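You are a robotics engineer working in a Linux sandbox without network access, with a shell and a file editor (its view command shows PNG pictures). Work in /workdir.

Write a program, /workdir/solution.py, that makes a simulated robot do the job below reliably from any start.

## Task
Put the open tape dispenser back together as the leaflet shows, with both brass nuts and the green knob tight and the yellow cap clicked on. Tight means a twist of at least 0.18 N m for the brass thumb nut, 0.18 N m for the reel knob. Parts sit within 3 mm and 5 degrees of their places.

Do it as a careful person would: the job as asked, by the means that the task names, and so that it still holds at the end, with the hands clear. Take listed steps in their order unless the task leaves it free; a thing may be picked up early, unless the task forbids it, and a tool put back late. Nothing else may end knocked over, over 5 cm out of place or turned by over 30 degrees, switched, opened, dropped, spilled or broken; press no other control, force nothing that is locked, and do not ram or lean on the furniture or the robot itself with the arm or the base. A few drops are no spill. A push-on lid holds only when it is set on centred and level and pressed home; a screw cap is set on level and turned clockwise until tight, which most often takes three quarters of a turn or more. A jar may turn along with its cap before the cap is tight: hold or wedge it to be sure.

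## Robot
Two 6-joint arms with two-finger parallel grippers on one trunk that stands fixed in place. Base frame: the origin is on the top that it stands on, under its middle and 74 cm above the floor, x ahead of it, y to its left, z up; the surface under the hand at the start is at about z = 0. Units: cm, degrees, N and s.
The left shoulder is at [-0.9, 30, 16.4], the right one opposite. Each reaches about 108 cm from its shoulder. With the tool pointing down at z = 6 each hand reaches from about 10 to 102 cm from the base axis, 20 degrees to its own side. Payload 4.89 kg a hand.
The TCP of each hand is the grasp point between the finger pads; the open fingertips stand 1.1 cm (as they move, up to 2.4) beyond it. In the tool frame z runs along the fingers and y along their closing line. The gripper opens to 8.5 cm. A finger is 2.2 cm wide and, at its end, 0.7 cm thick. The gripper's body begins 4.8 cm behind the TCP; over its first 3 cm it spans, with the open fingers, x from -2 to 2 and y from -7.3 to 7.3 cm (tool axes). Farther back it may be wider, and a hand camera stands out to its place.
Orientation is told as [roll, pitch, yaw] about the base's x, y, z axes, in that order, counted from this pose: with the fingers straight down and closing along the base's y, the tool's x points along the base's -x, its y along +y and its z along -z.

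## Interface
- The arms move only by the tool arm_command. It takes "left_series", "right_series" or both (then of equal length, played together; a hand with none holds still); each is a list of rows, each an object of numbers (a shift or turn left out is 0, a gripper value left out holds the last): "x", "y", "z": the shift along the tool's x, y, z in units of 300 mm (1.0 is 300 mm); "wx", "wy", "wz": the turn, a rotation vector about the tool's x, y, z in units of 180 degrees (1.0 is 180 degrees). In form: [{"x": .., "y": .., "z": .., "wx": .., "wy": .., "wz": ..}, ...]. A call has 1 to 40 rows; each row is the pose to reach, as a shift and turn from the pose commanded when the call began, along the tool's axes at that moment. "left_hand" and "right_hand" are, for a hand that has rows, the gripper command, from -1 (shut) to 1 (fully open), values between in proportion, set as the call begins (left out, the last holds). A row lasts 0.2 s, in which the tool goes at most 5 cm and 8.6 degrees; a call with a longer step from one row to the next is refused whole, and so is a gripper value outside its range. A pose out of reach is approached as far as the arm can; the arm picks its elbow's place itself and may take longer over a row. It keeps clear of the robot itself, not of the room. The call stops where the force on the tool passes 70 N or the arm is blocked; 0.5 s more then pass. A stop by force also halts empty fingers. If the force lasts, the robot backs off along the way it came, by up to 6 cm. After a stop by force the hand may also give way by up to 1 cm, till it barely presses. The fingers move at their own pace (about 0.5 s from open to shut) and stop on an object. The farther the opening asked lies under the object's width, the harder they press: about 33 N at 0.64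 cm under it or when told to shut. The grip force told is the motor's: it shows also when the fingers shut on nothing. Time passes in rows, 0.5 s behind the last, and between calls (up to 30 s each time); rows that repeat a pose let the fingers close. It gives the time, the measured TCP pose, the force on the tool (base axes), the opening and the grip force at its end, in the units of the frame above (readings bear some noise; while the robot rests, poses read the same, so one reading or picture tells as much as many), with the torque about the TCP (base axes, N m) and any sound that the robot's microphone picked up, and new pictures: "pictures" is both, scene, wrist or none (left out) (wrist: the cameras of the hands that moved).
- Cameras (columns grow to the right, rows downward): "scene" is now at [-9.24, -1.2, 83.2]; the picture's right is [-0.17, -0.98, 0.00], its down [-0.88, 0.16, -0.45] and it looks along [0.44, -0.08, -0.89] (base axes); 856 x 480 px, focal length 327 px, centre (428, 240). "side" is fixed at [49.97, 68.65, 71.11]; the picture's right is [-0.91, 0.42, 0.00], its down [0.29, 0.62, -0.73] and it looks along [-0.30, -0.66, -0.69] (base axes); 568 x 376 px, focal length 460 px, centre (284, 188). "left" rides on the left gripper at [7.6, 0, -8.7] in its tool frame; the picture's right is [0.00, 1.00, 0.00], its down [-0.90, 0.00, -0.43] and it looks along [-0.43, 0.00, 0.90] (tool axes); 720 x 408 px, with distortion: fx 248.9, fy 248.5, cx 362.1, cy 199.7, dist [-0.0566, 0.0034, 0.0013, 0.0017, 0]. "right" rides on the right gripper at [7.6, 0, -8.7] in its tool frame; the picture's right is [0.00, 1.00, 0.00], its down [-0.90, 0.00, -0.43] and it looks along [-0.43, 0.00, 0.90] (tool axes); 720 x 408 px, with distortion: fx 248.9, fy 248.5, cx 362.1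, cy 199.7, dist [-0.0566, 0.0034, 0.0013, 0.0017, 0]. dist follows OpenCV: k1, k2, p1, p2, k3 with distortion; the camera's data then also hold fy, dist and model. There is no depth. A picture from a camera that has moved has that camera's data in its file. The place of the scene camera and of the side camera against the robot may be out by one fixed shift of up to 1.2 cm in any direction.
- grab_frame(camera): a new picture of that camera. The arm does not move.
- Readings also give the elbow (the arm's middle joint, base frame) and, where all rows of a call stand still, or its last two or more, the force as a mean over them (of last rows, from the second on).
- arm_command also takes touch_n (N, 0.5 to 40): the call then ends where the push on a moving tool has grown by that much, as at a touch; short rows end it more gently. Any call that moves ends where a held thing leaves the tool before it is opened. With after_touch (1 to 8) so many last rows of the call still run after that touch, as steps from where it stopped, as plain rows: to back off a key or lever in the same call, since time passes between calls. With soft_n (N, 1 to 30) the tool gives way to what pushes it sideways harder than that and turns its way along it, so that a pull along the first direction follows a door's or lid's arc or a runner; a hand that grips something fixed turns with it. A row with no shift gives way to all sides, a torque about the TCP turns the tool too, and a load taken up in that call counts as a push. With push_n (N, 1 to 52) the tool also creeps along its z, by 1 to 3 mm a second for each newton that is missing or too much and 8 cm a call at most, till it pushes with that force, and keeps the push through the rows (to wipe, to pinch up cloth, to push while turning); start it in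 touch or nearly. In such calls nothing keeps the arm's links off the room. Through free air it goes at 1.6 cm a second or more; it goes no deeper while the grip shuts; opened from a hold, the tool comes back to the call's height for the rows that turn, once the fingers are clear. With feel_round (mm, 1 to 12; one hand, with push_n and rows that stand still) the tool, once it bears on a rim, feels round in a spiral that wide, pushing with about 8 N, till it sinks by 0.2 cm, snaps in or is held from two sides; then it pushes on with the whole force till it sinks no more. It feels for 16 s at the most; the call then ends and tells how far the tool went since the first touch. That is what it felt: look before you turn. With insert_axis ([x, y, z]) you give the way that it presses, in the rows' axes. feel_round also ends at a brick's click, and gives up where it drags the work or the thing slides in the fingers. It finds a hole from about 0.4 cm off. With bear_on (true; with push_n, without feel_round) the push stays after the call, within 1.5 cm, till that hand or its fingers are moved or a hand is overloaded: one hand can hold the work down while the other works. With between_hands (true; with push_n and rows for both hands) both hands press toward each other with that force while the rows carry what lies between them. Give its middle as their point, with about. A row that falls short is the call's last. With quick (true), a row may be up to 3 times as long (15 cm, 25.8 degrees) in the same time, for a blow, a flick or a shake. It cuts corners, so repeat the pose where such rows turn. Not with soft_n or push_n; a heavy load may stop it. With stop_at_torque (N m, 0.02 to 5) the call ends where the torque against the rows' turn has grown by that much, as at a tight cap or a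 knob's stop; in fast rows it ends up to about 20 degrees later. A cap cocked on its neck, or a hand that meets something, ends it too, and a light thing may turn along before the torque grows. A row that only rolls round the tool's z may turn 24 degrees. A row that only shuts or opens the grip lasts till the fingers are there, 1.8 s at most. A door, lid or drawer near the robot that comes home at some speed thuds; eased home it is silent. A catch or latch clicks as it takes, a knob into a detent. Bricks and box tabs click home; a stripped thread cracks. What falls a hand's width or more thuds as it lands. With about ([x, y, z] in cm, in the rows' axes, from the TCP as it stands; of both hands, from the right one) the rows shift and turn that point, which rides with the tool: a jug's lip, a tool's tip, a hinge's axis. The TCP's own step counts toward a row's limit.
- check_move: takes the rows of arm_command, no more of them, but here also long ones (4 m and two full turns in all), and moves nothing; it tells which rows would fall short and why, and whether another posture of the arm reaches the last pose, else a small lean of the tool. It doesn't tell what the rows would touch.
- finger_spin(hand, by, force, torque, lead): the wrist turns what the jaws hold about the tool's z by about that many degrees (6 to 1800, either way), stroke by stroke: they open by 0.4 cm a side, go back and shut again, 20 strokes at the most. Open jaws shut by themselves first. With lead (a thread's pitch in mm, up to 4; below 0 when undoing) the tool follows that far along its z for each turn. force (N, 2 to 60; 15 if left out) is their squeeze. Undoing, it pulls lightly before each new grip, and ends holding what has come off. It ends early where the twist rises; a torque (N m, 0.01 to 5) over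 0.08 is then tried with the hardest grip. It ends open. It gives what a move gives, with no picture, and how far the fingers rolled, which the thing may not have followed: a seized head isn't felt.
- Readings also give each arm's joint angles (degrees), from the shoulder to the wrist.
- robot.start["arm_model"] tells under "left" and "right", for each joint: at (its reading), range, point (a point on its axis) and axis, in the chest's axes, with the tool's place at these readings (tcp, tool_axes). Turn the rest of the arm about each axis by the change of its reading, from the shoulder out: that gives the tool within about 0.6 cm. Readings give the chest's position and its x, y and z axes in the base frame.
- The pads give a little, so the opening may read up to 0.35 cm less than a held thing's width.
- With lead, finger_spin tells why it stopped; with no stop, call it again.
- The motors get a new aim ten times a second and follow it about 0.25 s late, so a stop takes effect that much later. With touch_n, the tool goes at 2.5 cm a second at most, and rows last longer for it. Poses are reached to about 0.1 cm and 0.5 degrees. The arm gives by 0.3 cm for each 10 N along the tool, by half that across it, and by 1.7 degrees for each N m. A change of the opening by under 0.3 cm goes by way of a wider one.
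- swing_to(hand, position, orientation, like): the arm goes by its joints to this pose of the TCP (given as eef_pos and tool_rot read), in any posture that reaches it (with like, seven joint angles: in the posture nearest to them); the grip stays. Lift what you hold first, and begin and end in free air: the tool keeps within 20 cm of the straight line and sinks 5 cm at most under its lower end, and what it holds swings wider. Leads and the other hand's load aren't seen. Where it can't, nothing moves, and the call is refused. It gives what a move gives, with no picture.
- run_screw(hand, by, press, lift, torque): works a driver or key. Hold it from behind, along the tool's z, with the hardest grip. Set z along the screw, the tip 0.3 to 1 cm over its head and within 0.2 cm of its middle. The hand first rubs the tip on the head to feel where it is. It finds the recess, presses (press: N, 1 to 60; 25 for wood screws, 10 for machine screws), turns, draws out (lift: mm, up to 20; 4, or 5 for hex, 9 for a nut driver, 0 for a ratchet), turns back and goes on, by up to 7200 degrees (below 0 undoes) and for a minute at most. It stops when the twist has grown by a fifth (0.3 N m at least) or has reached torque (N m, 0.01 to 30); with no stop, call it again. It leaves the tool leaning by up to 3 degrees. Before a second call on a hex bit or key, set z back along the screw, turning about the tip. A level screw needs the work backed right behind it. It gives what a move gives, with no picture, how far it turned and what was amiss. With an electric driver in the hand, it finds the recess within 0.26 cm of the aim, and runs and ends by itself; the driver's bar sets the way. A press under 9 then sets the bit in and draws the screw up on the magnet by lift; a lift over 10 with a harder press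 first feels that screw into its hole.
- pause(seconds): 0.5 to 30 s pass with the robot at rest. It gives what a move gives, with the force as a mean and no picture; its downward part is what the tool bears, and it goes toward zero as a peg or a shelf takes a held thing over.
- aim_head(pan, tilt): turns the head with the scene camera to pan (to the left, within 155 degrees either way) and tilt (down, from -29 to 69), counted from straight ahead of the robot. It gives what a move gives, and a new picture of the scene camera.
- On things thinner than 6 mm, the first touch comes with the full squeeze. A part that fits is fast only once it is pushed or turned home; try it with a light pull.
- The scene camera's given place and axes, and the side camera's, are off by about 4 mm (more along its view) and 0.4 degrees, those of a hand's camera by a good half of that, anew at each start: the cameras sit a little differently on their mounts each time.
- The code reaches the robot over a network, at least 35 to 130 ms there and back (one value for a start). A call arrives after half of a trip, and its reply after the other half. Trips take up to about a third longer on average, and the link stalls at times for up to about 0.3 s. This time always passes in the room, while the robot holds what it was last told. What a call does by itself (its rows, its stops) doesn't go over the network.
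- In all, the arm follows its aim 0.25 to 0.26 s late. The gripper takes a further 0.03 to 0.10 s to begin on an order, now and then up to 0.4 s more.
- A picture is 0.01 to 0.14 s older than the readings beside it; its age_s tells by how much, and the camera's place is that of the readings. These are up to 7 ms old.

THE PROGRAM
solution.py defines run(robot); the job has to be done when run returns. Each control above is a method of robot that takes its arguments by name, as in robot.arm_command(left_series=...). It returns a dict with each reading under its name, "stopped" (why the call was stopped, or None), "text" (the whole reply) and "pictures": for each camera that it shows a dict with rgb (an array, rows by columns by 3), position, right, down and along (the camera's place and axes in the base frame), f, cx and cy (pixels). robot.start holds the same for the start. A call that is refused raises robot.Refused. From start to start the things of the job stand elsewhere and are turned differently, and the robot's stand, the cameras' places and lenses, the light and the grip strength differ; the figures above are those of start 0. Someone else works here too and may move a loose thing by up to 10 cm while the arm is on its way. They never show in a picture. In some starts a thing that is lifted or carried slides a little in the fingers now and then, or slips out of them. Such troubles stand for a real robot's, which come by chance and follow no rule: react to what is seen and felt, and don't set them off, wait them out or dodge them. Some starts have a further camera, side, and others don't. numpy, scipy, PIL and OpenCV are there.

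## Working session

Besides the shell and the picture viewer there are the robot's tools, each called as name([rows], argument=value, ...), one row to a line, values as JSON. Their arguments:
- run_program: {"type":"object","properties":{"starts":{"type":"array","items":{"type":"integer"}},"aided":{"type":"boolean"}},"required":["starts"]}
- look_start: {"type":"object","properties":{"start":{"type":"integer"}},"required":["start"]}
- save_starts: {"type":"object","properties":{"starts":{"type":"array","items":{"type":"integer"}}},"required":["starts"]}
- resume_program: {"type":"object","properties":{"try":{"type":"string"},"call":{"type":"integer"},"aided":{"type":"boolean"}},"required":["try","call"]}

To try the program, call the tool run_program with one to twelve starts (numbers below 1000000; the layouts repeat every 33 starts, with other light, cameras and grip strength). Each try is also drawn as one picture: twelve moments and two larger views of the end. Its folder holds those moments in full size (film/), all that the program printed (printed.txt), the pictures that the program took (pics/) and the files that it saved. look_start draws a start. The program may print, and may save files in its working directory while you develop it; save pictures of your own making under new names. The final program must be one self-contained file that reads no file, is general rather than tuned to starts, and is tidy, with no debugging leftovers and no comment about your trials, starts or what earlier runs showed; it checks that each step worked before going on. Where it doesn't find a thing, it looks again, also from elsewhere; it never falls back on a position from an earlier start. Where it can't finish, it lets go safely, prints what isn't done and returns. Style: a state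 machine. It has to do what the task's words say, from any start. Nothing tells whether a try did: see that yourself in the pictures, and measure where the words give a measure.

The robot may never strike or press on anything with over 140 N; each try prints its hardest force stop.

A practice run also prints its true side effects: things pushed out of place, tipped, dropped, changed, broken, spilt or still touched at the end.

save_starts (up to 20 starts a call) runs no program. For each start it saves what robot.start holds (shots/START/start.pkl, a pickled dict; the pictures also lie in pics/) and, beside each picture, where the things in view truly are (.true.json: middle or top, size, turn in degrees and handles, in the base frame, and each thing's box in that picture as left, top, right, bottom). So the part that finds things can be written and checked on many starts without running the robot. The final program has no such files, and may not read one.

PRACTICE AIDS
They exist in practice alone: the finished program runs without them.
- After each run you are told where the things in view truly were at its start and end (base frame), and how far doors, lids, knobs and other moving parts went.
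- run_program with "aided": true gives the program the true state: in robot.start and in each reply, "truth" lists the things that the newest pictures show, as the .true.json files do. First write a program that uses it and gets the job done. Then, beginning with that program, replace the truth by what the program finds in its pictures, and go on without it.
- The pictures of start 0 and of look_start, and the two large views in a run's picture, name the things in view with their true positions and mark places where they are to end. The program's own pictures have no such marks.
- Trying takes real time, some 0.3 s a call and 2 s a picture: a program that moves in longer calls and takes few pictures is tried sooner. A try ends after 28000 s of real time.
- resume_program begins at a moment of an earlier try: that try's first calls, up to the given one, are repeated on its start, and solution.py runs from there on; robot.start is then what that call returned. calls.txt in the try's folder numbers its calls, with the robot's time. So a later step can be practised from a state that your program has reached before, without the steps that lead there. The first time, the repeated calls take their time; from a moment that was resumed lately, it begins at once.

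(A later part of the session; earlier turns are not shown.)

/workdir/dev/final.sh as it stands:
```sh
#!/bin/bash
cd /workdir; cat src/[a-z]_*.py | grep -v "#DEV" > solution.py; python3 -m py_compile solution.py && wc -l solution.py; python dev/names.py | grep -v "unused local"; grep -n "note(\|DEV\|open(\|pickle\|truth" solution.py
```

```bash
cd /workdir && for r in 035_start141 026_start30 027_start30 026_start9; do echo == $r; awk '/APPROACH bush on the feed/{f=1} f{print; n++} n>22{exit}' runs/$r/log.txt | cut -c1-210; done
```

```text
== 035_start141
## 68 161 APPROACH bush on the feed shaft
  169.8 l n26 {'left_hand': 0.08} -> [44.86 37.82  7.85] [0.2, 24.1, 0.5] F[0.2 0.  1. ] T[-0.04  0.04 -0.03] w4.60 g0 
view 26 left 
# approach False [44.45 37.73  0.74] [-0.   -0.04 -0.  ] 0.51
## 70 170 GRASP bush on the feed shaft
  170.9 l n2 {'left_hand': -0.29} -> [45.55 37.69  4.18] [0.2, 24.1, 0.5] F[-0.1  0.5 -0.1] T[0.02 0.02 0.  ] w2.97 g0 
  172.2 l n2 {'touch_n': 5} -> [45.44 37.68  2.88] [0.2, 24.0, 0.5] F[-0.3 -0.4  0.7] T[ 0.    0.02 -0.01] w2.97 g0 
  173.2 l n2 {'touch_n': 5} -> [45.37 37.73  2.81] [0.2, 24.0, 0.5] F[ 0.1 -0.9 -0.1] T[0.01 0.03 0.  ] w2.97 g0 
  174.8 l n4 {'left_hand': -1.0} -> [45.37 37.73  2.81] [0.2, 24.0, 0.5] F[ 0.2 -0.8 -0.1] T[-0.03 -0.02  0.04] w1.46 g43 
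view 27 left 
# grip [-0.01 -0.    0.  ] 33.62 0.23
## 75 175 SET_DOWN bush on the feed shaft
  179.0 l n17 {} -> [45.4   8.1   4.01] [0.3, -9.4, -30.1] F[ 0.3 -1.  -0.8] T[-0.01  0.02 -0.01] w1.46 g43 
  181.1 l n8 {'touch_n': 3} -> [45.71  8.21  2.69] [0.3, -9.4, -30.1] F[-0.6 -0.1  0.1] T[ 0.01 -0.02  0.01] w1.46 g42 ["stopped in row 8 (left hand): the force on the tool changed by as much as was asked; the 
  182.6 l n4 {'left_hand': -0.29} -> [45.71  8.22  2.68] [0.1, -9.5, -30.1] F[ 0.8 -0.3 -0.2] T[-0.02 -0.02  0.01] w3.00 g0 
  184.2 l n5 {} -> [45.62  8.24 15.77] [0.1, -9.5, -30.1] F[-0.3  0.1  0.1] T[ 0.01 -0.03  0.03] w3.00 g0 
## 79 184 APPROACH bush on the feed shaft
  188.3 l n15 {} -> [44.23 67.41 34.02] [-0.3, 0.1, 50.1] F[ 0.4 -0.2 -0.7] T[ 0.   -0.02 -0.03] w3.00 g0 
  193.4 r n23 {'right_hand': 0.08} -> [46.25  7.77  7.91] [0.0, 0.0, 32.9] F[-0.5 -0.6  0. ] T[ 0.   -0.03  0.  ] w4.57 g0 
view 28 right 
# approach True [46.01  8.1   0.45] [-0.02  0.07  0.  ] 0.55
## 82 193 GRASP bush on the feed shaft
  194.5 r n2 {'right_hand': -0.29} -> [45.99  7.91  3.92] [0.0, -0.1, 33.2] F[-0.5 -0.4  0.8] T[-0.02 -0.02 -0.03] w2.97 g0 
== 026_start30
## 67 168 APPROACH bush on the feed shaft
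  178.1 r n34 {} -> [ 44.19 -67.01  34.15] [0.3, 0.0, -49.7] F[-0.1 -0.8 -0.4] T[-0.01  0.02 -0.04] w0.58 g0 
  182.0 l n16 {'left_hand': 0.08} -> [44.91 17.55  7.82] [0.1, 11.9, 0.1] F[0.  0.3 0.1] T[-0.02  0.01  0.  ] w4.60 g0 
view 26 left true [44.4, 17.4, 0.9] tilt 43 off(tool) [-0.01  0.02 -0.2 ]
# approach False [44.45 17.32  0.7 ] [ 0.1  -0.07  0.  ] 0.46
## 70 182 GRASP bush on the feed shaft
  183.2 l n2 {'left_hand': -0.29} -> [44.98 17.45  4.1 ] [0.1, 11.9, 0.1] F[0.4 0.  0.6] T[-0.02  0.    0.03] w2.98 g0 
  184.5 l n2 {'touch_n': 5} -> [44.99 17.23  3.02] [0.1, 11.9, 0.1] F[0.2 0.  0.2] T[ 0.02 -0.01 -0.02] w2.98 g0 
  185.5 l n2 {'touch_n': 5} -> [44.98 17.32  3.04] [0.1, 11.9, 0.1] F[-0.6  0.1  0. ] T[0.   0.03 0.  ] w2.98 g0 
  187.1 l n4 {'left_hand': -1.0} -> [44.98 17.32  3.03] [0.1, 11.9, 0.1] F[ 0.2 -0.2  0. ] T[0.01 0.03 0.02] w1.61 g40 
view 27 left true [44.4, 17.3, 0.9] tilt 43 off(tool) [ 0.09 -0.02 -0.18]
# grip [-0.1  -0.    0.01] 34.82 0.38
## 75 187 SET_DOWN bush on the feed shaft
  192.7 l n22 {} -> [40.02 43.21  4.19] [-0.1, -23.0, 90.1] F[ 0.3  0.2 -0.4] T[0.01 0.03 0.02] w1.61 g40 
  194.9 l n8 {'touch_n': 3} -> [40.19 43.04  2.67] [0.0, -22.9, 90.1] F[0.6 0.6 0.3] T[ 0.02  0.01 -0.01] w1.61 g40 ["stopped in row 8 (left hand): the force on the tool changed by as much as was asked; the com
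  196.5 l n4 {'left_hand': -0.29} -> [40.2  43.04  2.67] [-0.1, -22.9, 90.1] F[ 0.2 -0.5  0.2] T[-0.04  0.03  0.04] w3.02 g0 
  198.1 l n5 {} -> [40.03 42.85 15.85] [-0.1, -22.9, 90.1] F[ 0.4 -0.5 -0.2] T[0.02 0.   0.  ] w3.02 g0 
## 79 198 APPROACH bush on the feed shaft
  201.8 l n14 {'left_hand': 0.08} -> [40.09 43.95  7.93] [-0.1, 0.0, 30.2] F[ 0.3 -0.9  0.1] T[ 0.    0.02 -0.01] w4.62 g0 
view 28 left true [40.2, 43.7, 0.5] tilt 0 off(tool) [ 0.16 -0.29 -0.05]
# approach True [40.16 43.7   0.45] [-0.03 -0.33  0.  ] 0.68
## 81 202 GRASP bush on the feed shaft
  203.1 l n2 {'left_hand': -0.29} -> [40.2  43.84  4.08] [-0.1, 0.0, 30.2] F[ 0.  -0.1  0.4] T[ 0.01  0.   -0.01] w2.99 g0 
== 027_start30
## 68 185 APPROACH bush on the feed shaft
  206.6 l n26 {'left_hand': 0.08} -> [44.77 17.46  7.73] [0.2, 12.2, 0.1] F[ 0.4 -0.4  0.7] T[0.07 0.   0.01] w4.60 g0 
view 26 left true [44.4, 17.4, 0.9] tilt 43 off(tool) [-0.03  0.05 -0.2 ]
# approach False [44.43 17.29  0.71] [ 0.1  -0.05  0.  ] 0.41
## 70 207 GRASP bush on the feed shaft
  207.9 l n2 {'left_hand': -0.29} -> [44.43 17.41  4.16] [0.2, 12.2, 0.1] F[-0.3  0.  -0.3] T[0.   0.01 0.01] w3.00 g0 
  209.2 l n2 {'touch_n': 5} -> [44.55 17.18  3.1 ] [0.2, 12.2, 0.1] F[-0.2  0.   0.5] T[-0.01 -0.02  0.  ] w3.00 g0 
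  210.2 l n2 {'touch_n': 5} -> [44.55 17.3   3.1 ] [0.2, 12.1, 0.1] F[-0.2 -0.5  0.5] T[0.   0.01 0.02] w3.00 g0 
  211.8 l n4 {'left_hand': -1.0} -> [44.55 17.29  3.13] [0.1, 12.2, 0.1] F[-0.6 -0.2  0.8] T[-0.02  0.01  0.  ] w1.62 g40 
view 27 left true [44.4, 17.3, 0.9] tilt 44 off(tool) [ 0.07  0.01 -0.18]
# grip [-0.1  -0.    0.01] 35.21 0.34
## 75 212 SET_DOWN bush on the feed shaft
  217.2 l n19 {} -> [39.34 40.84  4.12] [0.1, -22.9, 60.3] F[-0.3  0.  -0.2] T[-0.01 -0.02  0.  ] w1.62 g40 
  219.4 l n8 {'touch_n': 3} -> [39.4  40.79  2.66] [0.1, -22.9, 60.2] F[-0.2  0.   0.6] T[ 0.01  0.01 -0.01] w1.62 g40 ["stopped in row 8 (left hand): the force on the tool changed by as much as was asked; the 
  221.0 l n4 {'left_hand': -0.29} -> [39.47 40.82  2.67] [0.1, -22.9, 60.2] F[0.3 0.4 0.3] T[0.02 0.   0.02] w3.00 g0 
  222.7 l n5 {} -> [39.29 40.64 15.87] [0.1, -22.9, 60.3] F[ 0.3 -1.   0.7] T[-0.06  0.    0.02] w3.00 g0 
## 79 223 APPROACH bush on the feed shaft
  226.5 l n12 {'left_hand': 0.08} -> [40.13 42.06  8.09] [-0.1, 0.0, 19.5] F[-0.4  0.5  0.1] T[ 0.    0.   -0.05] w4.62 g0 
view 28 left true [40.0, 41.8, 0.5] tilt 0 off(tool) [ 0.15 -0.16 -0.05]
# approach True [39.92 41.72  0.45] [-0.16 -0.28  0.  ] 0.7
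## 81 226 GRASP bush on the feed shaft
  227.8 l n2 {'left_hand': -0.29} -> [39.93 41.73  4.03] [-0.1, 0.0, 19.5] F[-0.2  0.3  0.4] T[ 0.   -0.02 -0.01] w3.01 g0 
  229.2 l n2 {'touch_n': 5} -> [39.93 41.75  2.52] [-0.1, 0.0, 19.5] F[0.4 0.2 0. ] T[-0.01 -0.02  0.03] w3.01 g0 
== 026_start9
## 68 182 APPROACH bush on the feed shaft
  191.4 r n40 {} -> [ 47.52 -56.42  31.58] [0.2, 0.0, -17.5] F[-0.8 -0.4  0.4] T[ 0.03 -0.03  0.01] w0.58 g0 
  193.0 r n5 {} -> [ 44.42 -67.15  33.98] [0.1, 0.2, -50.2] F[-0.2  0.1  0. ] T[ 0.   -0.03 -0.02] w0.58 g0 
  196.0 l n12 {'left_hand': 0.08} -> [45.68 37.81  7.81] [0.1, 32.1, 1.4] F[ 0.2  1.1 -0.3] T[ 0.01  0.05 -0.01] w4.64 g0 
view 26 left true [44.5, 37.8, 0.8] tilt 41 off(tool) [ 0.02  0.07 -0.15]
# approach False [44.54 37.68  0.67] [ 0.1  -0.05 -0.  ] 0.6
## 72 196 GRASP bush on the feed shaft
  197.2 l n2 {'left_hand': -0.29} -> [45.97 37.68  4.25] [0.1, 32.2, 1.4] F[ 0.6 -0.3  0. ] T[ 0.01  0.   -0.01] w3.03 g0 
  198.6 l n2 {'touch_n': 5} -> [45.83 37.73  2.79] [0.1, 32.1, 1.4] F[ 0.1 -0.5 -0.2] T[-0.01  0.01 -0.02] w3.03 g0 
  200.2 l n4 {'left_hand': -1.0} -> [45.84 37.73  2.79] [0.1, 32.1, 1.4] F[ 0.2 -0.6  0.1] T[ 0.02 -0.01  0.  ] w1.47 g27 
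view 27 left true [44.5, 37.7, 0.9] tilt 41 off(tool) [ 0.16  0.01 -0.18]
# grip [ 0.01  0.   -0.  ] 35.03 0.41
## 76 200 SET_DOWN bush on the feed shaft
  205.6 l n19 {} -> [41.63 49.99  4.51] [0.1, -3.0, 60.0] F[ 0.9 -0.9 -0.5] T[0.   0.02 0.  ] w1.47 g27 
  207.7 l n9 {'touch_n': 3} -> [41.91 49.7   3.04] [0.1, -2.9, 60.0] F[ 0.1 -0.3  0.7] T[-0.02 -0.02  0.01] w1.47 g28 ["stopped in row 8 (left hand): the force on the tool changed by as much as was asked; the c
  209.3 l n4 {'left_hand': -0.29} -> [41.92 49.81  3.05] [0.1, -2.9, 60.0] F[ 0.1 -0.3  0.8] T[-0.01  0.02 -0.01] w2.98 g0 
  210.9 l n5 {} -> [42.   49.74 15.93] [0.1, -2.9, 60.0] F[ 0.2 -0.8  0.3] T[ 0.01 -0.02  0.01] w2.98 g0 
## 80 211 APPROACH bush on the feed shaft
  212.8 l n5 {'left_hand': 0.08} -> [41.97 49.79  7.86] [0.1, -0.2, 60.0] F[ 0.2 -1.4  1.3] T[0.   0.01 0.02] w4.63 g0 
view 28 left true [42.0, 49.8, 0.5] tilt 0 off(tool) [ 0.01 -0.03 -0.05]
# approach True [41.96 49.71  0.45] [-0.03 -0.11  0.  ] 0.54
## 82 213 GRASP bush on the feed shaft
  214.1 l n2 {'left_hand': -0.29} -> [41.92 49.9   4.  ] [-0.1, 0.0, 60.0] F[0.  0.4 0.4] T[ 0.01 -0.01  0.03] w2.98 g0 
```

```bash
cd /workdir && dev/final.sh && rm -rf dev/src_042 && cp -r src dev/src_042 && cp solution.py dev/solution_042.py
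```

```text
1815 solution.py
undefined []
unused ['_', 'run']
```

```bash
cd /workdir; rm -rf dev/src_042; cp -r src dev/src_042; cp solution.py dev/solution_042.py
```

```text
(no output)
```

run_program(starts=[162,163,164,167,168,171,172,174,175,176,182,191])

```text
start 162: the program ran to its end; ended at 1087 s after 357 calls; force stops 0; side effects: none; picture: runs/042_start162/film.png
truly, at the start (base frame, cm): open dispenser case middle [35.9, -3.6, 5.6], turned -85.0 degrees; pillar sleeve middle [48.4, 18.2, 2.0], turned 111.0 degrees; brass bush middle [44.4, 17.4, 0.9], turned -52.0 degrees; pillar sleeve middle [48.5, -1.4, 2.0], turned 32.0 degrees; ribbed feed roller middle [11.5, 31.3, 1.5], turned -112.0 degrees; rubber pinch roller middle [13.4, 4.4, 1.5], turned -57.0 degrees; bridge bar middle [40.7, 22.0, 2.3], turned 0.0 degrees; guide spool middle [33.5, -24.6, 2.0], turned -148.0 degrees; reel hub middle [13.3, -6.9, 2.3], turned 26.0 degrees; small tape roll middle [44.6, -45.3, 1.0], turned 158.0 degrees; reel flange middle [17.6, -31.1, 0.8], turned -36.0 degrees; brass thumb nut middle [49.2, 29.1, 0.8], turned -108.0 degrees; brass thumb nut middle [27.5, 38.3, 0.8], turned -23.0 degrees; shaft cap middle [50.3, -27.3, 0.7], turned 157.0 degrees; reel knob middle [42.3, -28.1, 0.8], turned -4.0 degrees; dispenser leaflet middle [64.3, -9.2, 13.3], turned -92.0 degrees
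truly, at the end (base frame, cm): open dispenser case middle [35.5, -3.7, 5.6], turned -85.0 degrees; pillar sleeve middle [40.3, 4.6, 7.0], turned 94.0 degrees; pillar sleeve middle [29.2, 3.6, 7.0], turned 2.0 degrees; ribbed feed roller middle [33.5, 4.0, 7.4], turned 48.0 degrees; rubber pinch roller middle [36.0, 4.2, 7.4], turned -11.0 degrees; bridge bar middle [34.7, 4.0, 9.3], turned 95.0 degrees; guide spool middle [30.3, -1.6, 7.0], turned -74.0 degrees; reel hub middle [37.4, -8.5, 7.3], turned 11.0 degrees; small tape roll middle [37.4, -8.6, 7.3], turned -143.0 degrees; reel flange middle [37.4, -8.5, 9.0], turned 8.0 degrees; brass thumb nut middle [40.3, 4.6, 10.3], turned -150.0 degrees; brass thumb nut middle [29.2, 3.5, 10.3], turned -148.0 degrees; shaft cap middle [30.3, -1.6, 9.7], turned -174.0 degrees; reel knob middle [37.4, -8.5, 10.6], turned -25.0 degrees; dispenser leaflet middle [64.3, -9.2, 13.3], turned -92.0 degrees; roller bin middle [60.8, 51.0, 6.3], turned -88.0 degrees
Trouble in approach, with 7 steps to go: out of reach
The dispenser is put together.

start 163: the program ran to its end; ended at 1132 s after 367 calls; force stops 0; side effects: none; picture: runs/042_start163/film.png
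truly, at the start (base frame, cm): open dispenser case middle [25.2, -6.3, 5.6], turned -88.0 degrees; pillar sleeve middle [42.5, 36.7, 2.0], turned 101.0 degrees; pillar sleeve middle [25.0, 21.3, 2.8], turned 66.0 degrees; ribbed feed roller middle [23.5, 9.7, 2.3], turned -108.0 degrees; rubber pinch roller middle [1.3, 20.6, 1.5], turned -78.0 degrees; bridge bar middle [30.7, 22.0, 2.3], turned 0.0 degrees; guide spool middle [19.7, -21.8, 2.0], turned 165.0 degrees; reel hub middle [33.1, -24.6, 2.3], turned -92.0 degrees; small tape roll middle [26.6, -38.1, 1.0], turned -75.0 degrees; reel flange middle [4.2, -26.2, 0.8], turned -143.0 degrees; brass thumb nut middle [37.2, -6.3, 0.8], turned -22.0 degrees; brass thumb nut middle [38.7, 31.1, 0.8], turned -81.0 degrees; shaft cap middle [43.8, -42.7, 0.7], turned -119.0 degrees; reel knob middle [7.4, -5.5, 0.8], turned 118.0 degrees; dispenser leaflet middle [51.9, -1.3, 13.3], turned -91.0 degrees; roller bin middle [50.8, 51.0, 6.3], turned -88.0 degrees
truly, at the end (base frame, cm): open dispenser case middle [24.9, -6.3, 5.6], turned -87.0 degrees; pillar sleeve middle [18.9, 1.2, 7.0], turned -34.0 degrees; pillar sleeve middle [30.1, 1.7, 7.0], turned 35.0 degrees; ribbed feed roller middle [23.3, 1.4, 7.4], turned -64.0 degrees; rubber pinch roller middle [25.8, 1.5, 7.4], turned -4.0 degrees; bridge bar middle [24.5, 1.5, 9.3], turned 93.0 degrees; guide spool middle [19.8, -4.0, 7.0], turned 163.0 degrees; reel hub middle [26.6, -11.3, 7.3], turned -64.0 degrees; small tape roll middle [26.5, -11.3, 7.3], turned -45.0 degrees; reel flange middle [26.6, -11.3, 9.0], turned -160.0 degrees; brass thumb nut middle [18.9, 1.2, 10.3], turned -19.0 degrees; brass thumb nut middle [30.1, 1.7, 10.3], turned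 -126.0 degrees; shaft cap middle [19.8, -4.0, 9.7], turned -45.0 degrees; reel knob middle [26.5, -11.3, 10.6], turned 100.0 degrees; roller bin middle [50.8, 51.0, 6.3], turned -88.0 degrees; dispenser leaflet middle [51.9, -1.3, 13.3], turned -91.0 degrees
Trouble in approach, with 13 steps to go: no free way
Trouble in approach, with 13 steps to go: no free way
Trouble in approach, with 13 steps to go: no free way
Trouble in approach, with 13 steps to go: no free way
Trouble in approach, with 13 steps to go: no free way
Trouble in approach, with 13 steps to go: no free way
Trouble in approach, with 13 steps to go: no free way
The dispenser is put together.

start 164: the program ran to its end; ended at 1159 s after 378 calls; force stops 0; side effects: none; picture: runs/042_start164/film.png
truly, at the start (base frame, cm): open dispenser case middle [35.2, 15.1, 5.6], turned -92.0 degrees; brass bush middle [34.7, 48.2, 1.3], turned -159.0 degrees; pillar sleeve middle [21.5, 26.7, 2.0], turned 135.0 degrees; brass bush middle [33.9, 39.2, 1.3], turned 106.0 degrees; pillar sleeve middle [24.2, 19.6, 2.0], turned -112.0 degrees; ribbed feed roller middle [10.4, 14.9, 1.5], turned -82.0 degrees; rubber pinch roller middle [14.6, 24.7, 1.5], turned -102.0 degrees; bridge bar middle [40.7, 42.0, 2.3], turned 0.0 degrees; guide spool middle [51.0, -2.4, 2.0], turned -28.0 degrees; reel hub middle [14.5, 1.5, 2.3], turned -168.0 degrees; small tape roll middle [54.6, -20.7, 1.0], turned 129.0 degrees; reel flange middle [12.5, -23.0, 0.8], turned 166.0 degrees; brass thumb nut middle [18.7, 38.6, 0.8], turned -167.0 degrees; brass thumb nut middle [49.5, 25.2, 0.8], turned 4.0 degrees; shaft cap middle [16.3, 19.4, 0.7], turned -35.0 degrees; reel knob middle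 [33.5, -13.8, 0.8], turned 65.0 degrees
truly, at the end (base frame, cm): open dispenser case middle [34.7, 15.2, 5.6], turned -91.0 degrees; pillar sleeve middle [40.4, 22.9, 7.0], turned 112.0 degrees; pillar sleeve middle [29.2, 23.0, 7.0], turned -127.0 degrees; ribbed feed roller middle [33.6, 23.0, 7.4], turned -158.0 degrees; rubber pinch roller middle [36.0, 22.9, 7.4], turned 29.0 degrees; bridge bar middle [34.7, 22.9, 9.3], turned -91.0 degrees; guide spool middle [29.7, 17.8, 7.0], turned -73.0 degrees; reel hub middle [36.0, 10.1, 7.3], turned -139.0 degrees; small tape roll middle [36.0, 10.0, 7.3], turned 175.0 degrees; reel flange middle [36.0, 10.1, 9.0], turned -150.0 degrees; brass thumb nut middle [29.2, 23.0, 10.3], turned -137.0 degrees; brass thumb nut middle [40.4, 22.9, 10.3], turned 21.0 degrees; shaft cap middle [29.7, 17.8, 9.7], turned -51.0 degrees; reel knob middle [36.0, 10.2, 10.6], turned 30.0 degrees; roller bin middle [60.8, 71.0, 6.3], turned -88.0 degrees
The dispenser is put together.

start 167: the program ran to its end; ended at 1122 s after 372 calls; force stops 0; side effects: none; picture: runs/042_start167/film.png
truly, at the start (base frame, cm): open dispenser case middle [30.0, -7.1, 5.6], turned -89.0 degrees; brass bush middle [15.9, 14.3, 0.5], turned 45.0 degrees; pillar sleeve middle [8.6, 18.6, 2.0], turned -30.0 degrees; brass bush middle [12.2, -11.3, 0.5], turned -110.0 degrees; pillar sleeve middle [17.9, -2.5, 2.0], turned -91.0 degrees; ribbed feed roller middle [33.6, 11.4, 2.3], turned 89.0 degrees; rubber pinch roller middle [19.0, -7.0, 1.5], turned 84.0 degrees; bridge bar middle [35.7, 22.0, 2.3], turned 0.0 degrees; guide spool middle [18.1, 5.6, 2.0], turned 126.0 degrees; reel hub middle [54.1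, -32.2, 2.3], turned -118.0 degrees; small tape roll middle [4.9, -20.4, 1.0], turned -103.0 degrees; reel flange middle [34.2, -41.9, 0.8], turned 14.0 degrees; brass thumb nut middle [45.1, 31.2, 0.8], turned 21.0 degrees; brass thumb nut middle [28.6, 18.7, 1.6], turned -147.0 degrees; shaft cap middle [42.9, -15.3, 0.7], turned 59.0 degrees; reel knob middle [42.5, 5.3, 0.8], turned -119.0 degrees
truly, at the end (base frame, cm): open dispenser case middle [29.5, -6.9, 5.6], turned -88.0 degrees; pillar sleeve middle [34.8, 1.1, 7.0], turned -62.0 degrees; pillar sleeve middle [23.6, 0.7, 7.0], turned -107.0 degrees; ribbed feed roller middle [28.0, 0.8, 7.4], turned 118.0 degrees; rubber pinch roller middle [30.5, 0.9, 7.4], turned 85.0 degrees; bridge bar middle [29.2, 0.9, 9.3], turned 92.0 degrees; guide spool middle [24.4, -4.5, 7.0], turned -175.0 degrees; reel hub middle [31.1, -11.8, 7.3], turned -82.0 degrees; small tape roll middle [31.0, -11.8, 7.3], turned -75.0 degrees; reel flange middle [31.1, -11.8, 9.0], turned 76.0 degrees; brass thumb nut middle [34.8, 1.1, 10.3], turned -18.0 degrees; brass thumb nut middle [23.6, 0.7, 10.3], turned -159.0 degrees; shaft cap middle [24.4, -4.5, 9.7], turned 88.0 degrees; reel knob middle [31.1, -11.9, 10.6], turned 158.0 degrees; roller bin middle [55.8, 51.0, 6.3], turned -88.0 degrees; dispenser leaflet middle [57.5, 2.6, 13.3], turned -88.0 degrees
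Trouble in align, with 4 steps to go: a part left the fingers
The dispenser is put together.

start 168: the program ran to its end; ended at 1440 s after 513 calls; force stops 0; side effects: none; picture: runs/042_start168/film.png
truly, at the start (base frame, cm): open dispenser case middle [33.6, 4.1, 5.6], turned -91.0 degrees; brass bush middle [44.6, 50.0, 0.5], turned 14.0 degrees; pillar sleeve middle [19.0, 21.9, 2.0], turned -67.0 degrees; pillar sleeve middle [29.3, 34.4, 2.8], turned -114.0 degrees; ribbed feed roller middle [30.3, 43.6, 2.3], turned 39.0 degrees; rubber pinch roller middle [36.1, 47.5, 1.2], turned 10.0 degrees; bridge bar middle [40.7, 32.0, 2.3], turned 0.0 degrees; guide spool middle [46.3, 8.9, 2.0], turned -108.0 degrees; reel hub middle [43.5, -17.1, 2.3], turned -84.0 degrees; small tape roll middle [41.0, -30.5, 1.0], turned -19.0 degrees; reel flange middle [13.3, -5.3, 0.8], turned -84.0 degrees; brass thumb nut middle [27.1, -13.4, 0.8], turned 140.0 degrees; brass thumb nut middle [24.7, 21.1, 1.6], turned -49.0 degrees; shaft cap middle [21.7, 8.9, 0.7], turned 50.0 degrees; reel knob middle [49.6, 19.5, 0.8], turned -65.0 degrees; dispenser leaflet middle [64.7, 3.7, 13.3], turned -88.0 degrees
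truly, at the end (base frame, cm): open dispenser case middle [33.3, 4.1, 5.6], turned -90.0 degrees; pillar sleeve middle [27.7, 11.9, 7.0], turned -96.0 degrees; pillar sleeve middle [38.9, 11.9, 7.0], turned -126.0 degrees; ribbed feed roller middle [32.1, 11.9, 7.4], turned -18.0 degrees; rubber pinch roller middle [34.5, 11.9, 7.4], turned 65.0 degrees; bridge bar middle [33.3, 11.9, 9.3], turned -89.0 degrees; guide spool middle [28.3, 6.7, 7.0], turned 124.0 degrees; reel hub middle [34.8, -0.9, 7.3], turned -55.0 degrees; small tape roll middle [34.8, -0.9, 7.3], turned 27.0 degrees; reel flange middle [34.9, -0.9, 9.0], turned -99.0 degrees; brass thumb nut middle [27.7, 11.9, 10.3], turned 9.0 degrees; brass thumb nut middle [38.9, 11.9, 10.3], turned -58.0 degrees; shaft cap middle [28.3, 6.7, 9.7], turned 34.0 degrees; reel knob middle [34.8, -0.9, 10.6], turned -79.0 degrees; dispenser leaflet middle [64.7, 3.7, 13.3], turned -88.0 degrees
Trouble in align, with 8 steps to go: a part left the fingers
Trouble in set_down, with 7 steps to go: no free way
Trouble in align, with 6 steps to go: a part left the fingers
The dispenser is put together.

start 171: the program ran to its end; ended at 1136 s after 367 calls; force stops 0; side effects: none; picture: runs/042_start171/film.png
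truly, at the start (base frame, cm): open dispenser case middle [30.8, -3.1, 5.6], turned 77.0 degrees; brass bush middle [32.6, 29.9, 1.3], turned 8.0 degrees; pillar sleeve middle [14.1, 5.6, 2.0], turned -79.0 degrees; pillar sleeve middle [35.0, 13.9, 2.8], turned -152.0 degrees; ribbed feed roller middle [32.3, 21.4, 2.3], turned 63.0 degrees; rubber pinch roller middle [38.3, 36.8, 1.5], turned -86.0 degrees; bridge bar middle [40.7, 22.0, 2.3], turned 0.0 degrees; guide spool middle [37.3, -19.3, 2.0], turned 40.0 degrees; reel hub middle [42.2, -52.0, 2.3], turned -69.0 degrees; small tape roll middle [44.1, -29.4, 1.0], turned -1.0 degrees; reel flange middle [9.1, -29.6, 0.8], turned 90.0 degrees; brass thumb nut middle [25.9, 18.3, 1.6], turned 124.0 degrees; brass thumb nut middle [19.9, -19.0, 0.8], turned -134.0 degrees; shaft cap middle [32.3, -17.8, 0.7], turned 171.0 degrees; reel knob middle [47.6, -3.2, 0.8], turned -68.0 degrees; dispenser leaflet middle [64.4, -5.8, 13.3], turned -91.0 degrees
truly, at the end (base frame, cm): open dispenser case middle [30.7, -3.1, 5.6], turned 77.0 degrees; pillar sleeve middle [34.4, -12.0, 7.0], turned -124.0 degrees; pillar sleeve middle [23.5, -9.4, 7.0], turned 179.0 degrees; ribbed feed roller middle [30.1, -10.9, 7.4], turned 62.0 degrees; rubber pinch roller middle [27.8, -10.4, 7.4], turned -131.0 degrees; bridge bar middle [28.9, -10.7, 9.3], turned 77.0 degrees; guide spool middle [35.0, -6.8, 7.0], turned 25.0 degrees; reel hub middle [30.5, 2.1, 7.3], turned 21.0 degrees; small tape roll middle [30.5, 2.0, 7.3], turned 46.0 degrees; reel flange middle [30.6, 2.1, 9.0], turned 162.0 degrees; brass thumb nut middle [23.5, -9.4, 10.3], turned 98.0 degrees; brass thumb nut middle [34.4, -12.0, 10.3], turned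 -137.0 degrees; shaft cap middle [35.0, -6.8, 9.7], turned 95.0 degrees; reel knob middle [30.5, 2.1, 10.6], turned -104.0 degrees; roller bin middle [60.8, 51.0, 6.3], turned -88.0 degrees; tape roll middle [63.8, 93.0, 3.0], turned -40.0 degrees
The dispenser is put together.

start 172: the program ran to its end; ended at 1131 s after 384 calls; force stops 0; side effects: none; picture: runs/042_start172/film.png
truly, at the start (base frame, cm): open dispenser case middle [20.2, -12.9, 5.6], turned -179.0 degrees; brass bush middle [34.9, 13.8, 1.3], turned -79.0 degrees; pillar sleeve middle [48.8, 11.3, 2.0], turned -11.0 degrees; brass bush middle [50.1, 5.2, 0.5], turned 111.0 degrees; pillar sleeve middle [13.8, 12.7, 2.0], turned -159.0 degrees; ribbed feed roller middle [29.8, 20.7, 2.3], turned 90.0 degrees; rubber pinch roller middle [5.7, 7.6, 1.5], turned 108.0 degrees; bridge bar middle [40.7, 17.0, 2.3], turned 0.0 degrees; guide spool middle [39.2, -14.5, 2.0], turned -83.0 degrees; reel hub middle [35.7, -28.7, 2.3], turned -95.0 degrees; small tape roll middle [41.6, -44.6, 1.0], turned 49.0 degrees; reel flange middle [22.5, -36.2, 0.8], turned -87.0 degrees; brass thumb nut middle [18.6, 33.0, 0.8], turned -91.0 degrees; brass thumb nut middle [12.7, 5.1, 0.8], turned -158.0 degrees; shaft cap middle [19.6, -51.2, 0.7], turned -130.0 degrees; reel knob middle [24.6, -45.1, 0.8], turned 69.0 degrees
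truly, at the end (base frame, cm): open dispenser case middle [19.8, -13.2, 5.6], turned -180.0 degrees; brass bush middle [27.7, -14.4, 5.5], turned -159.0 degrees; pillar sleeve middle [27.7, -18.8, 7.0], turned -12.0 degrees; brass bush middle [27.6, -12.0, 5.5], turned 54.0 degrees; pillar sleeve middle [27.6, -7.6, 7.0], turned -158.0 degrees; ribbed feed roller middle [27.6, -12.0, 7.4], turned 16.0 degrees; rubber pinch roller middle [27.6, -14.4, 7.4], turned 123.0 degrees; bridge bar middle [27.7, -13.1, 9.3], turned 0.0 degrees; guide spool middle [22.4, -8.2, 7.0], turned -86.0 degrees; reel hub middle [14.8, -14.7, 7.3], turned -49.0 degrees; small tape roll middle [14.8, -14.7, 7.3], turned 135.0 degrees; reel flange middle [14.8, -14.6, 9.0], turned -73.0 degrees; brass thumb nut middle [27.7, -18.8, 10.3], turned 138.0 degrees; brass thumb nut middle [27.6, -7.6, 10.3], turned 133.0 degrees; shaft cap middle [22.4, -8.2, 9.7], turned -85.0 degrees; reel knob middle [14.8, -14.7, 10.6], turned 57.0 degrees
The dispenser is put together.

start 174: the program ran to its end; ended at 1242 s after 394 calls; force stops 0; side effects: none; picture: runs/042_start174/film.png
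truly, at the start (base frame, cm): open dispenser case middle [25.8, -2.2, 5.6], turned 93.0 degrees; pillar sleeve middle [21.9, 33.8, 2.0], turned 159.0 degrees; brass bush middle [44.5, 37.8, 0.8], turned -27.0 degrees; pillar sleeve middle [30.7, 26.7, 2.8], turned 119.0 degrees; ribbed feed roller middle [35.3, 22.3, 2.3], turned 56.0 degrees; rubber pinch roller middle [16.8, 27.6, 1.5], turned 59.0 degrees; bridge bar middle [40.7, 32.0, 2.3], turned 0.0 degrees; guide spool middle [23.4, -36.8, 2.0], turned -47.0 degrees; reel hub middle [44.5, -5.4, 2.3], turned -121.0 degrees; small tape roll middle [39.4, -27.8, 1.0], turned 94.0 degrees; reel flange middle [24.6, -25.1, 0.8], turned -127.0 degrees; brass thumb nut middle [48.3, 16.4, 0.8], turned 144.0 degrees; brass thumb nut middle [29.6, 41.4, 1.6], turned -36.0 degrees; shaft cap middle [57.2, -29.1, 0.7], turned -136.0 degrees; reel knob middle [37.7, 7.4, 0.8], turned 88.0 degrees; dispenser leaflet middle [63.9, 7.4, 13.3], turned -89.0 degrees
truly, at the end (base frame, cm): open dispenser case middle [25.1, -2.3, 5.6], turned 94.0 degrees; brass bush middle [24.4, -10.2, 5.5], turned -170.0 degrees; pillar sleeve middle [31.3, -9.8, 7.0], turned 166.0 degrees; brass bush middle [26.8, -10.0, 5.5], turned -80.0 degrees; pillar sleeve middle [20.0, -10.4, 7.0], turned 89.0 degrees; ribbed feed roller middle [26.9, -10.0, 7.4], turned 72.0 degrees; rubber pinch roller middle [24.4, -10.2, 7.4], turned 15.0 degrees; bridge bar middle [25.6, -10.2, 9.3], turned -87.0 degrees; guide spool middle [30.3, -4.6, 7.0], turned -47.0 degrees; reel hub middle [23.5, 2.6, 7.3], turned -105.0 degrees; small tape roll middle [23.4, 2.7, 7.3], turned 158.0 degrees; reel flange middle [23.5, 2.6, 9.0], turned -114.0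 degrees; brass thumb nut middle [20.0, -10.5, 10.3], turned 86.0 degrees; brass thumb nut middle [31.2, -9.8, 10.3], turned -125.0 degrees; shaft cap middle [30.3, -4.6, 9.7], turned -105.0 degrees; reel knob middle [23.4, 2.6, 10.6], turned 63.0 degrees
Trouble in align, with 9 steps to go: a part left the fingers
The dispenser is put together.

start 175: the program ran to its end; ended at 1010 s after 335 calls; force stops 0; side effects: none; picture: runs/042_start175/film.png
truly, at the start (base frame, cm): open dispenser case middle [34.8, 5.0, 5.6], turned -90.0 degrees; brass bush middle [33.7, 47.3, 0.5], turned -68.0 degrees; pillar sleeve middle [34.5, 31.3, 2.8], turned -116.0 degrees; brass bush middle [49.1, 42.0, 0.5], turned -84.0 degrees; ribbed feed roller middle [46.3, -4.7, 1.5], turned -149.0 degrees; rubber pinch roller middle [15.4, -2.1, 1.5], turned 168.0 degrees; bridge bar middle [40.7, 32.0, 2.3], turned 0.0 degrees; guide spool middle [23.9, 15.9, 2.0], turned 116.0 degrees; reel hub middle [37.3, -15.9, 2.3], turned 145.0 degrees; small tape roll middle [46.1, -35.3, 1.0], turned -175.0 degrees; reel flange middle [15.2, -27.9, 0.8], turned -115.0 degrees; brass thumb nut middle [36.2, 39.0, 1.6], turned 107.0 degrees; brass thumb nut middle [46.0, 8.7, 0.8], turned 108.0 degrees; shaft cap middle [19.9, -17.9, 0.7], turned -92.0 degrees; reel knob middle [50.1, -17.0, 0.8], turned -45.0 degrees; dispenser leaflet middle [64.2, 5.0, 13.3], turned -90.0 degrees
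truly, at the end (base frame, cm): open dispenser case middle [34.4, 5.2, 5.6], turned -90.0 degrees; brass bush middle [33.2, 13.0, 5.5], turned -145.0 degrees; pillar sleeve middle [40.0, 13.1, 7.0], turned -145.0 degrees; pillar sleeve middle [28.8, 13.0, 7.0], turned 172.0 degrees; ribbed feed roller middle [33.2, 13.0, 7.4], turned -149.0 degrees; rubber pinch roller middle [35.6, 13.0, 7.4], turned -146.0 degrees; bridge bar middle [34.3, 13.0, 9.3], turned -90.0 degrees; guide spool middle [29.4, 7.8, 7.0], turned 55.0 degrees; reel hub middle [35.8, 0.3, 7.3], turned 175.0 degrees; small tape roll middle [35.8, 0.3, 7.3], turned -117.0 degrees; reel flange middle [35.8, 0.3, 9.0], turned -89.0 degrees; brass thumb nut middle [28.8, 13.0, 10.3], turned 105.0 degrees; brass thumb nut middle [40.0, 13.0, 10.3], turned 83.0 degrees; shaft cap middle [29.4, 7.8, 9.7], turned -62.0 degrees; reel knob middle [35.8, 0.2, 10.6], turned -66.0 degrees; roller bin middle [60.8, 61.0, 6.3], turned -88.0 degrees
The dispenser is put together.

start 176: the program ran to its end; ended at 1042 s after 315 calls; force stops 0; side effects: none; picture: runs/042_start176/film.png
truly, at the start (base frame, cm): open dispenser case middle [34.0, 5.0, 5.6], turned 34.0 degrees; brass bush middle [46.9, 20.8, 0.5], turned -3.0 degrees; pillar sleeve middle [42.5, 49.5, 2.0], turned 178.0 degrees; brass bush middle [46.6, 26.5, 0.5], turned 27.0 degrees; pillar sleeve middle [32.9, 26.1, 2.8], turned -24.0 degrees; ribbed feed roller middle [52.5, 26.1, 1.5], turned -175.0 degrees; rubber pinch roller middle [17.3, 17.0, 1.5], turned 150.0 degrees; bridge bar middle [40.5, 32.0, 2.3], turned 1.0 degrees; guide spool middle [24.5, -11.1, 2.0], turned -134.0 degrees; reel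 hub middle [33.9, -16.1, 2.3], turned 13.0 degrees; small tape roll middle [33.8, -31.0, 1.0], turned 91.0 degrees; reel flange middle [10.1, -23.2, 0.8], turned -73.0 degrees; brass thumb nut middle [10.3, 22.9, 0.8], turned 125.0 degrees; brass thumb nut middle [23.4, 49.0, 0.8], turned -157.0 degrees; shaft cap middle [42.2, -38.3, 0.7], turned -152.0 degrees; reel knob middle [46.4, -26.6, 0.8], turned -97.0 degrees
truly, at the end (base frame, cm): open dispenser case middle [34.0, 4.9, 5.6], turned 34.0 degrees; pillar sleeve middle [30.6, -4.1, 7.0], turned 71.0 degrees; brass bush middle [28.2, -0.4, 5.5], turned -34.0 degrees; pillar sleeve middle [24.4, 5.2, 7.0], turned -57.0 degrees; ribbed feed roller middle [28.2, -0.4, 7.4], turned 123.0 degrees; rubber pinch roller middle [26.9, 1.6, 7.4], turned -166.0 degrees; bridge bar middle [27.5, 0.6, 9.3], turned -146.0 degrees; guide spool middle [34.6, -0.7, 7.0], turned -134.0 degrees; reel hub middle [37.4, 8.8, 7.3], turned 41.0 degrees; small tape roll middle [37.3, 8.9, 7.3], turned 149.0 degrees; reel flange middle [37.3, 8.9, 9.0], turned -31.0 degrees; brass thumb nut middle [24.4, 5.2, 10.3], turned 40.0 degrees; brass thumb nut middle [30.6, -4.1, 10.3], turned -170.0 degrees; shaft cap middle [34.6, -0.7, 9.7], turned -108.0 degrees; reel knob middle [37.4, 8.8, 10.6], turned -100.0 degrees; roller bin middle [60.8, 61.0, 6.3], turned -88.0 degrees
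The dispenser is put together.

start 182: the program ran to its end; ended at 1198 s after 387 calls; force stops 0; side effects: none; picture: runs/042_start182/film.png
truly, at the start (base frame, cm): open dispenser case middle [30.0, 14.8, 5.6], turned 177.0 degrees; brass bush middle [27.3, 54.5, 1.3], turned -88.0 degrees; pillar sleeve middle [21.7, 44.6, 0.7], turned 91.0 degrees; brass bush middle [29.1, 59.7, 0.5], turned 82.0 degrees; pillar sleeve middle [30.8, 26.9, 0.7], turned 4.0 degrees; ribbed feed roller middle [16.3, 28.6, 1.5], turned 14.0 degrees; rubber pinch roller middle [27.9, 34.7, 2.3], turned 6.0 degrees; bridge bar middle [40.7, 42.0, 2.3], turned 0.0 degrees; guide spool middle [22.8, 2.1, 2.0], turned 82.0 degrees; reel hub middle [15.0, -22.8, 2.3], turned 16.0 degrees; small tape roll middle [38.2, -17.4, 1.0], turned 180.0 degrees; reel flange middle [53.8, -17.1, 0.8], turned 175.0 degrees; brass thumb nut middle [44.9, 23.4, 0.8], turned -110.0 degrees; brass thumb nut middle [34.0, 43.4, 1.6], turned 44.0 degrees; shaft cap middle [43.6, 3.3, 0.7], turned 152.0 degrees; reel knob middle [38.7, -4.0, 0.8], turned 98.0 degrees
truly, at the end (base frame, cm): open dispenser case middle [29.8, 15.3, 5.6], turned 175.0 degrees; brass bush middle [37.5, 13.4, 5.5], turned 109.0 degrees; pillar sleeve middle [37.1, 9.0, 7.0], turned -29.0 degrees; brass bush middle [37.7, 15.9, 5.5], turned -73.0 degrees; pillar sleeve middle [38.1, 20.2, 7.0], turned -119.0 degrees; ribbed feed roller middle [37.7, 15.9, 7.4], turned 28.0 degrees; rubber pinch roller middle [37.5, 13.4, 7.4], turned 4.0 degrees; bridge bar middle [37.6, 14.6, 9.3], turned 175.0 degrees; guide spool middle [32.8, 20.0, 7.0], turned 123.0 degrees; reel hub middle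 [24.7, 14.3, 7.3], turned 43.0 degrees; small tape roll middle [24.7, 14.4, 7.3], turned -151.0 degrees; reel flange middle [24.7, 14.3, 9.0], turned 173.0 degrees; brass thumb nut middle [37.1, 9.1, 10.3], turned -136.0 degrees; brass thumb nut middle [38.1, 20.2, 10.3], turned -10.0 degrees; shaft cap middle [32.8, 20.1, 9.7], turned 135.0 degrees; reel knob middle [24.7, 14.3, 10.6], turned 117.0 degrees
The dispenser is put together.

start 191: the program ran to its end; ended at 1319 s after 457 calls; force stops 0; side effects: none; picture: runs/042_start191/film.png
truly, at the start (base frame, cm): open dispenser case middle [32.3, -5.3, 5.6], turned -176.0 degrees; brass bush middle [16.8, 21.7, 0.5], turned -104.0 degrees; pillar sleeve middle [48.4, 0.7, 2.0], turned -94.0 degrees; brass bush middle [39.5, 8.9, 0.8], turned 15.0 degrees; pillar sleeve middle [24.4, 38.0, 2.0], turned -1.0 degrees; ribbed feed roller middle [17.7, 30.6, 1.5], turned 173.0 degrees; rubber pinch roller middle [39.2, 42.9, 1.5], turned -43.0 degrees; bridge bar middle [40.7, 22.0, 2.3], turned 0.0 degrees; guide spool middle [18.1, -9.3, 2.0], turned -96.0 degrees; reel hub middle [24.9, -27.2, 2.3], turned 103.0 degrees; small tape roll middle [56.4, -39.1, 1.0], turned 89.0 degrees; reel flange middle [21.0, -41.4, 0.8], turned 23.0 degrees; brass thumb nut middle [32.5, 11.0, 1.6], turned 144.0 degrees; brass thumb nut middle [38.2, 31.7, 1.6], turned -93.0 degrees; shaft cap middle [35.1, -17.8, 0.7], turned 3.0 degrees; reel knob middle [44.2, -47.0, 0.8], turned 52.0 degrees
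truly, at the end (base frame, cm): open dispenser case middle [32.2, -5.3, 5.6], turned -174.0 degrees; pillar sleeve middle [40.5, -10.1, 7.0], turned -77.0 degrees; brass bush middle [39.8, -3.3, 5.5], turned -65.0 degrees; pillar sleeve middle [39.4, 1.1, 7.0], turned -15.0 degrees; ribbed feed roller middle [39.8, -3.3, 7.4], turned -170.0 degrees; rubber pinch roller middle [40.1, -5.7, 7.4], turned -132.0 degrees; bridge bar middle [39.9, -4.5, 9.3], turned 6.0 degrees; guide spool middle [34.3, 0.0, 7.0], turned -98.0 degrees; reel hub middle [27.4, -7.2, 7.3], turned 104.0 degrees; small tape roll middle [27.3, -7.2, 7.3], turned 150.0 degrees; reel flange middle [27.4, -7.1, 9.0], turned -39.0 degrees; brass thumb nut middle [39.4, 1.1, 10.3], turned 133.0 degrees; brass thumb nut middle [40.5, -10.0, 10.3], turned -128.0 degrees; shaft cap middle [34.3, 0.0, 9.7], turned -27.0 degrees; reel knob middle [27.4, -7.1, 10.6], turned 65.0 degrees; roller bin middle [60.8, 51.0, 6.3], turned -88.0 degrees
Trouble in align, with 4 steps to go: a part left the fingers
The dispenser is put together.
```

```bash
cd /workdir; ls runs/042_start162 | head; sed -n 1,5p runs/042_start162/calls.txt | cut -c1-260; grep -n -i "short\|reach\|meet" runs/042_start16[238]/calls.txt | cut -c1-330 | head -20; cat dev/tight.py | cut -c1-200
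```

```text
calls.txt
film
film.png
pics
printed.txt
solution.py
1 1.1 s aim_head
2 2.5 s arm_command
3 5.1 s arm_command
4 8.4 s arm_command
5 8.5 s grab_frame
import sys,re,pickle,numpy as np
for run in sys.argv[1:]:
    L=open('runs/%s/log.txt'%run).read().split('\n'); out=[]
    for i,l in enumerate(L):
        if l.startswith('##') and 'TIGHTEN' in l and 'INSERT' in [x for x in L[:i] if x.startswith('##')][-1]:
            a=int([x for x in L[:i] if x.startswith('view')][-1].split()[1]); nxt=[j for j in range(i,len(L)) if L[j].startswith('view')]
            if not nxt: continue
            w='knob' if 'knob' in l else 'nut'; y=[]
            for n in (a,a+1):
                d=pickle.load(open('runs/%s/v%03d.pkl'%(run,n),'rb')); tcp=d['arms'][d['hand']][0]
                if not d['truth']: break
                t=min([t for t in d['truth'] if w in t['name']],key=lambda t:np.linalg.norm(t['centre']-tcp)); c=[t for t in d['truth'] if 'case' in t['name']][0]; y.append(t['yaw']-c['yaw'])
            rolled=re.findall(r'rolled: (\d+)',' '.join(L[i:nxt[0]]))
            out.append('%s %s %s'%(w,round((y[0]-y[1])%360) if len(y)==2 else '',','.join(rolled)))
    print(run,' | '.join(out))
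```

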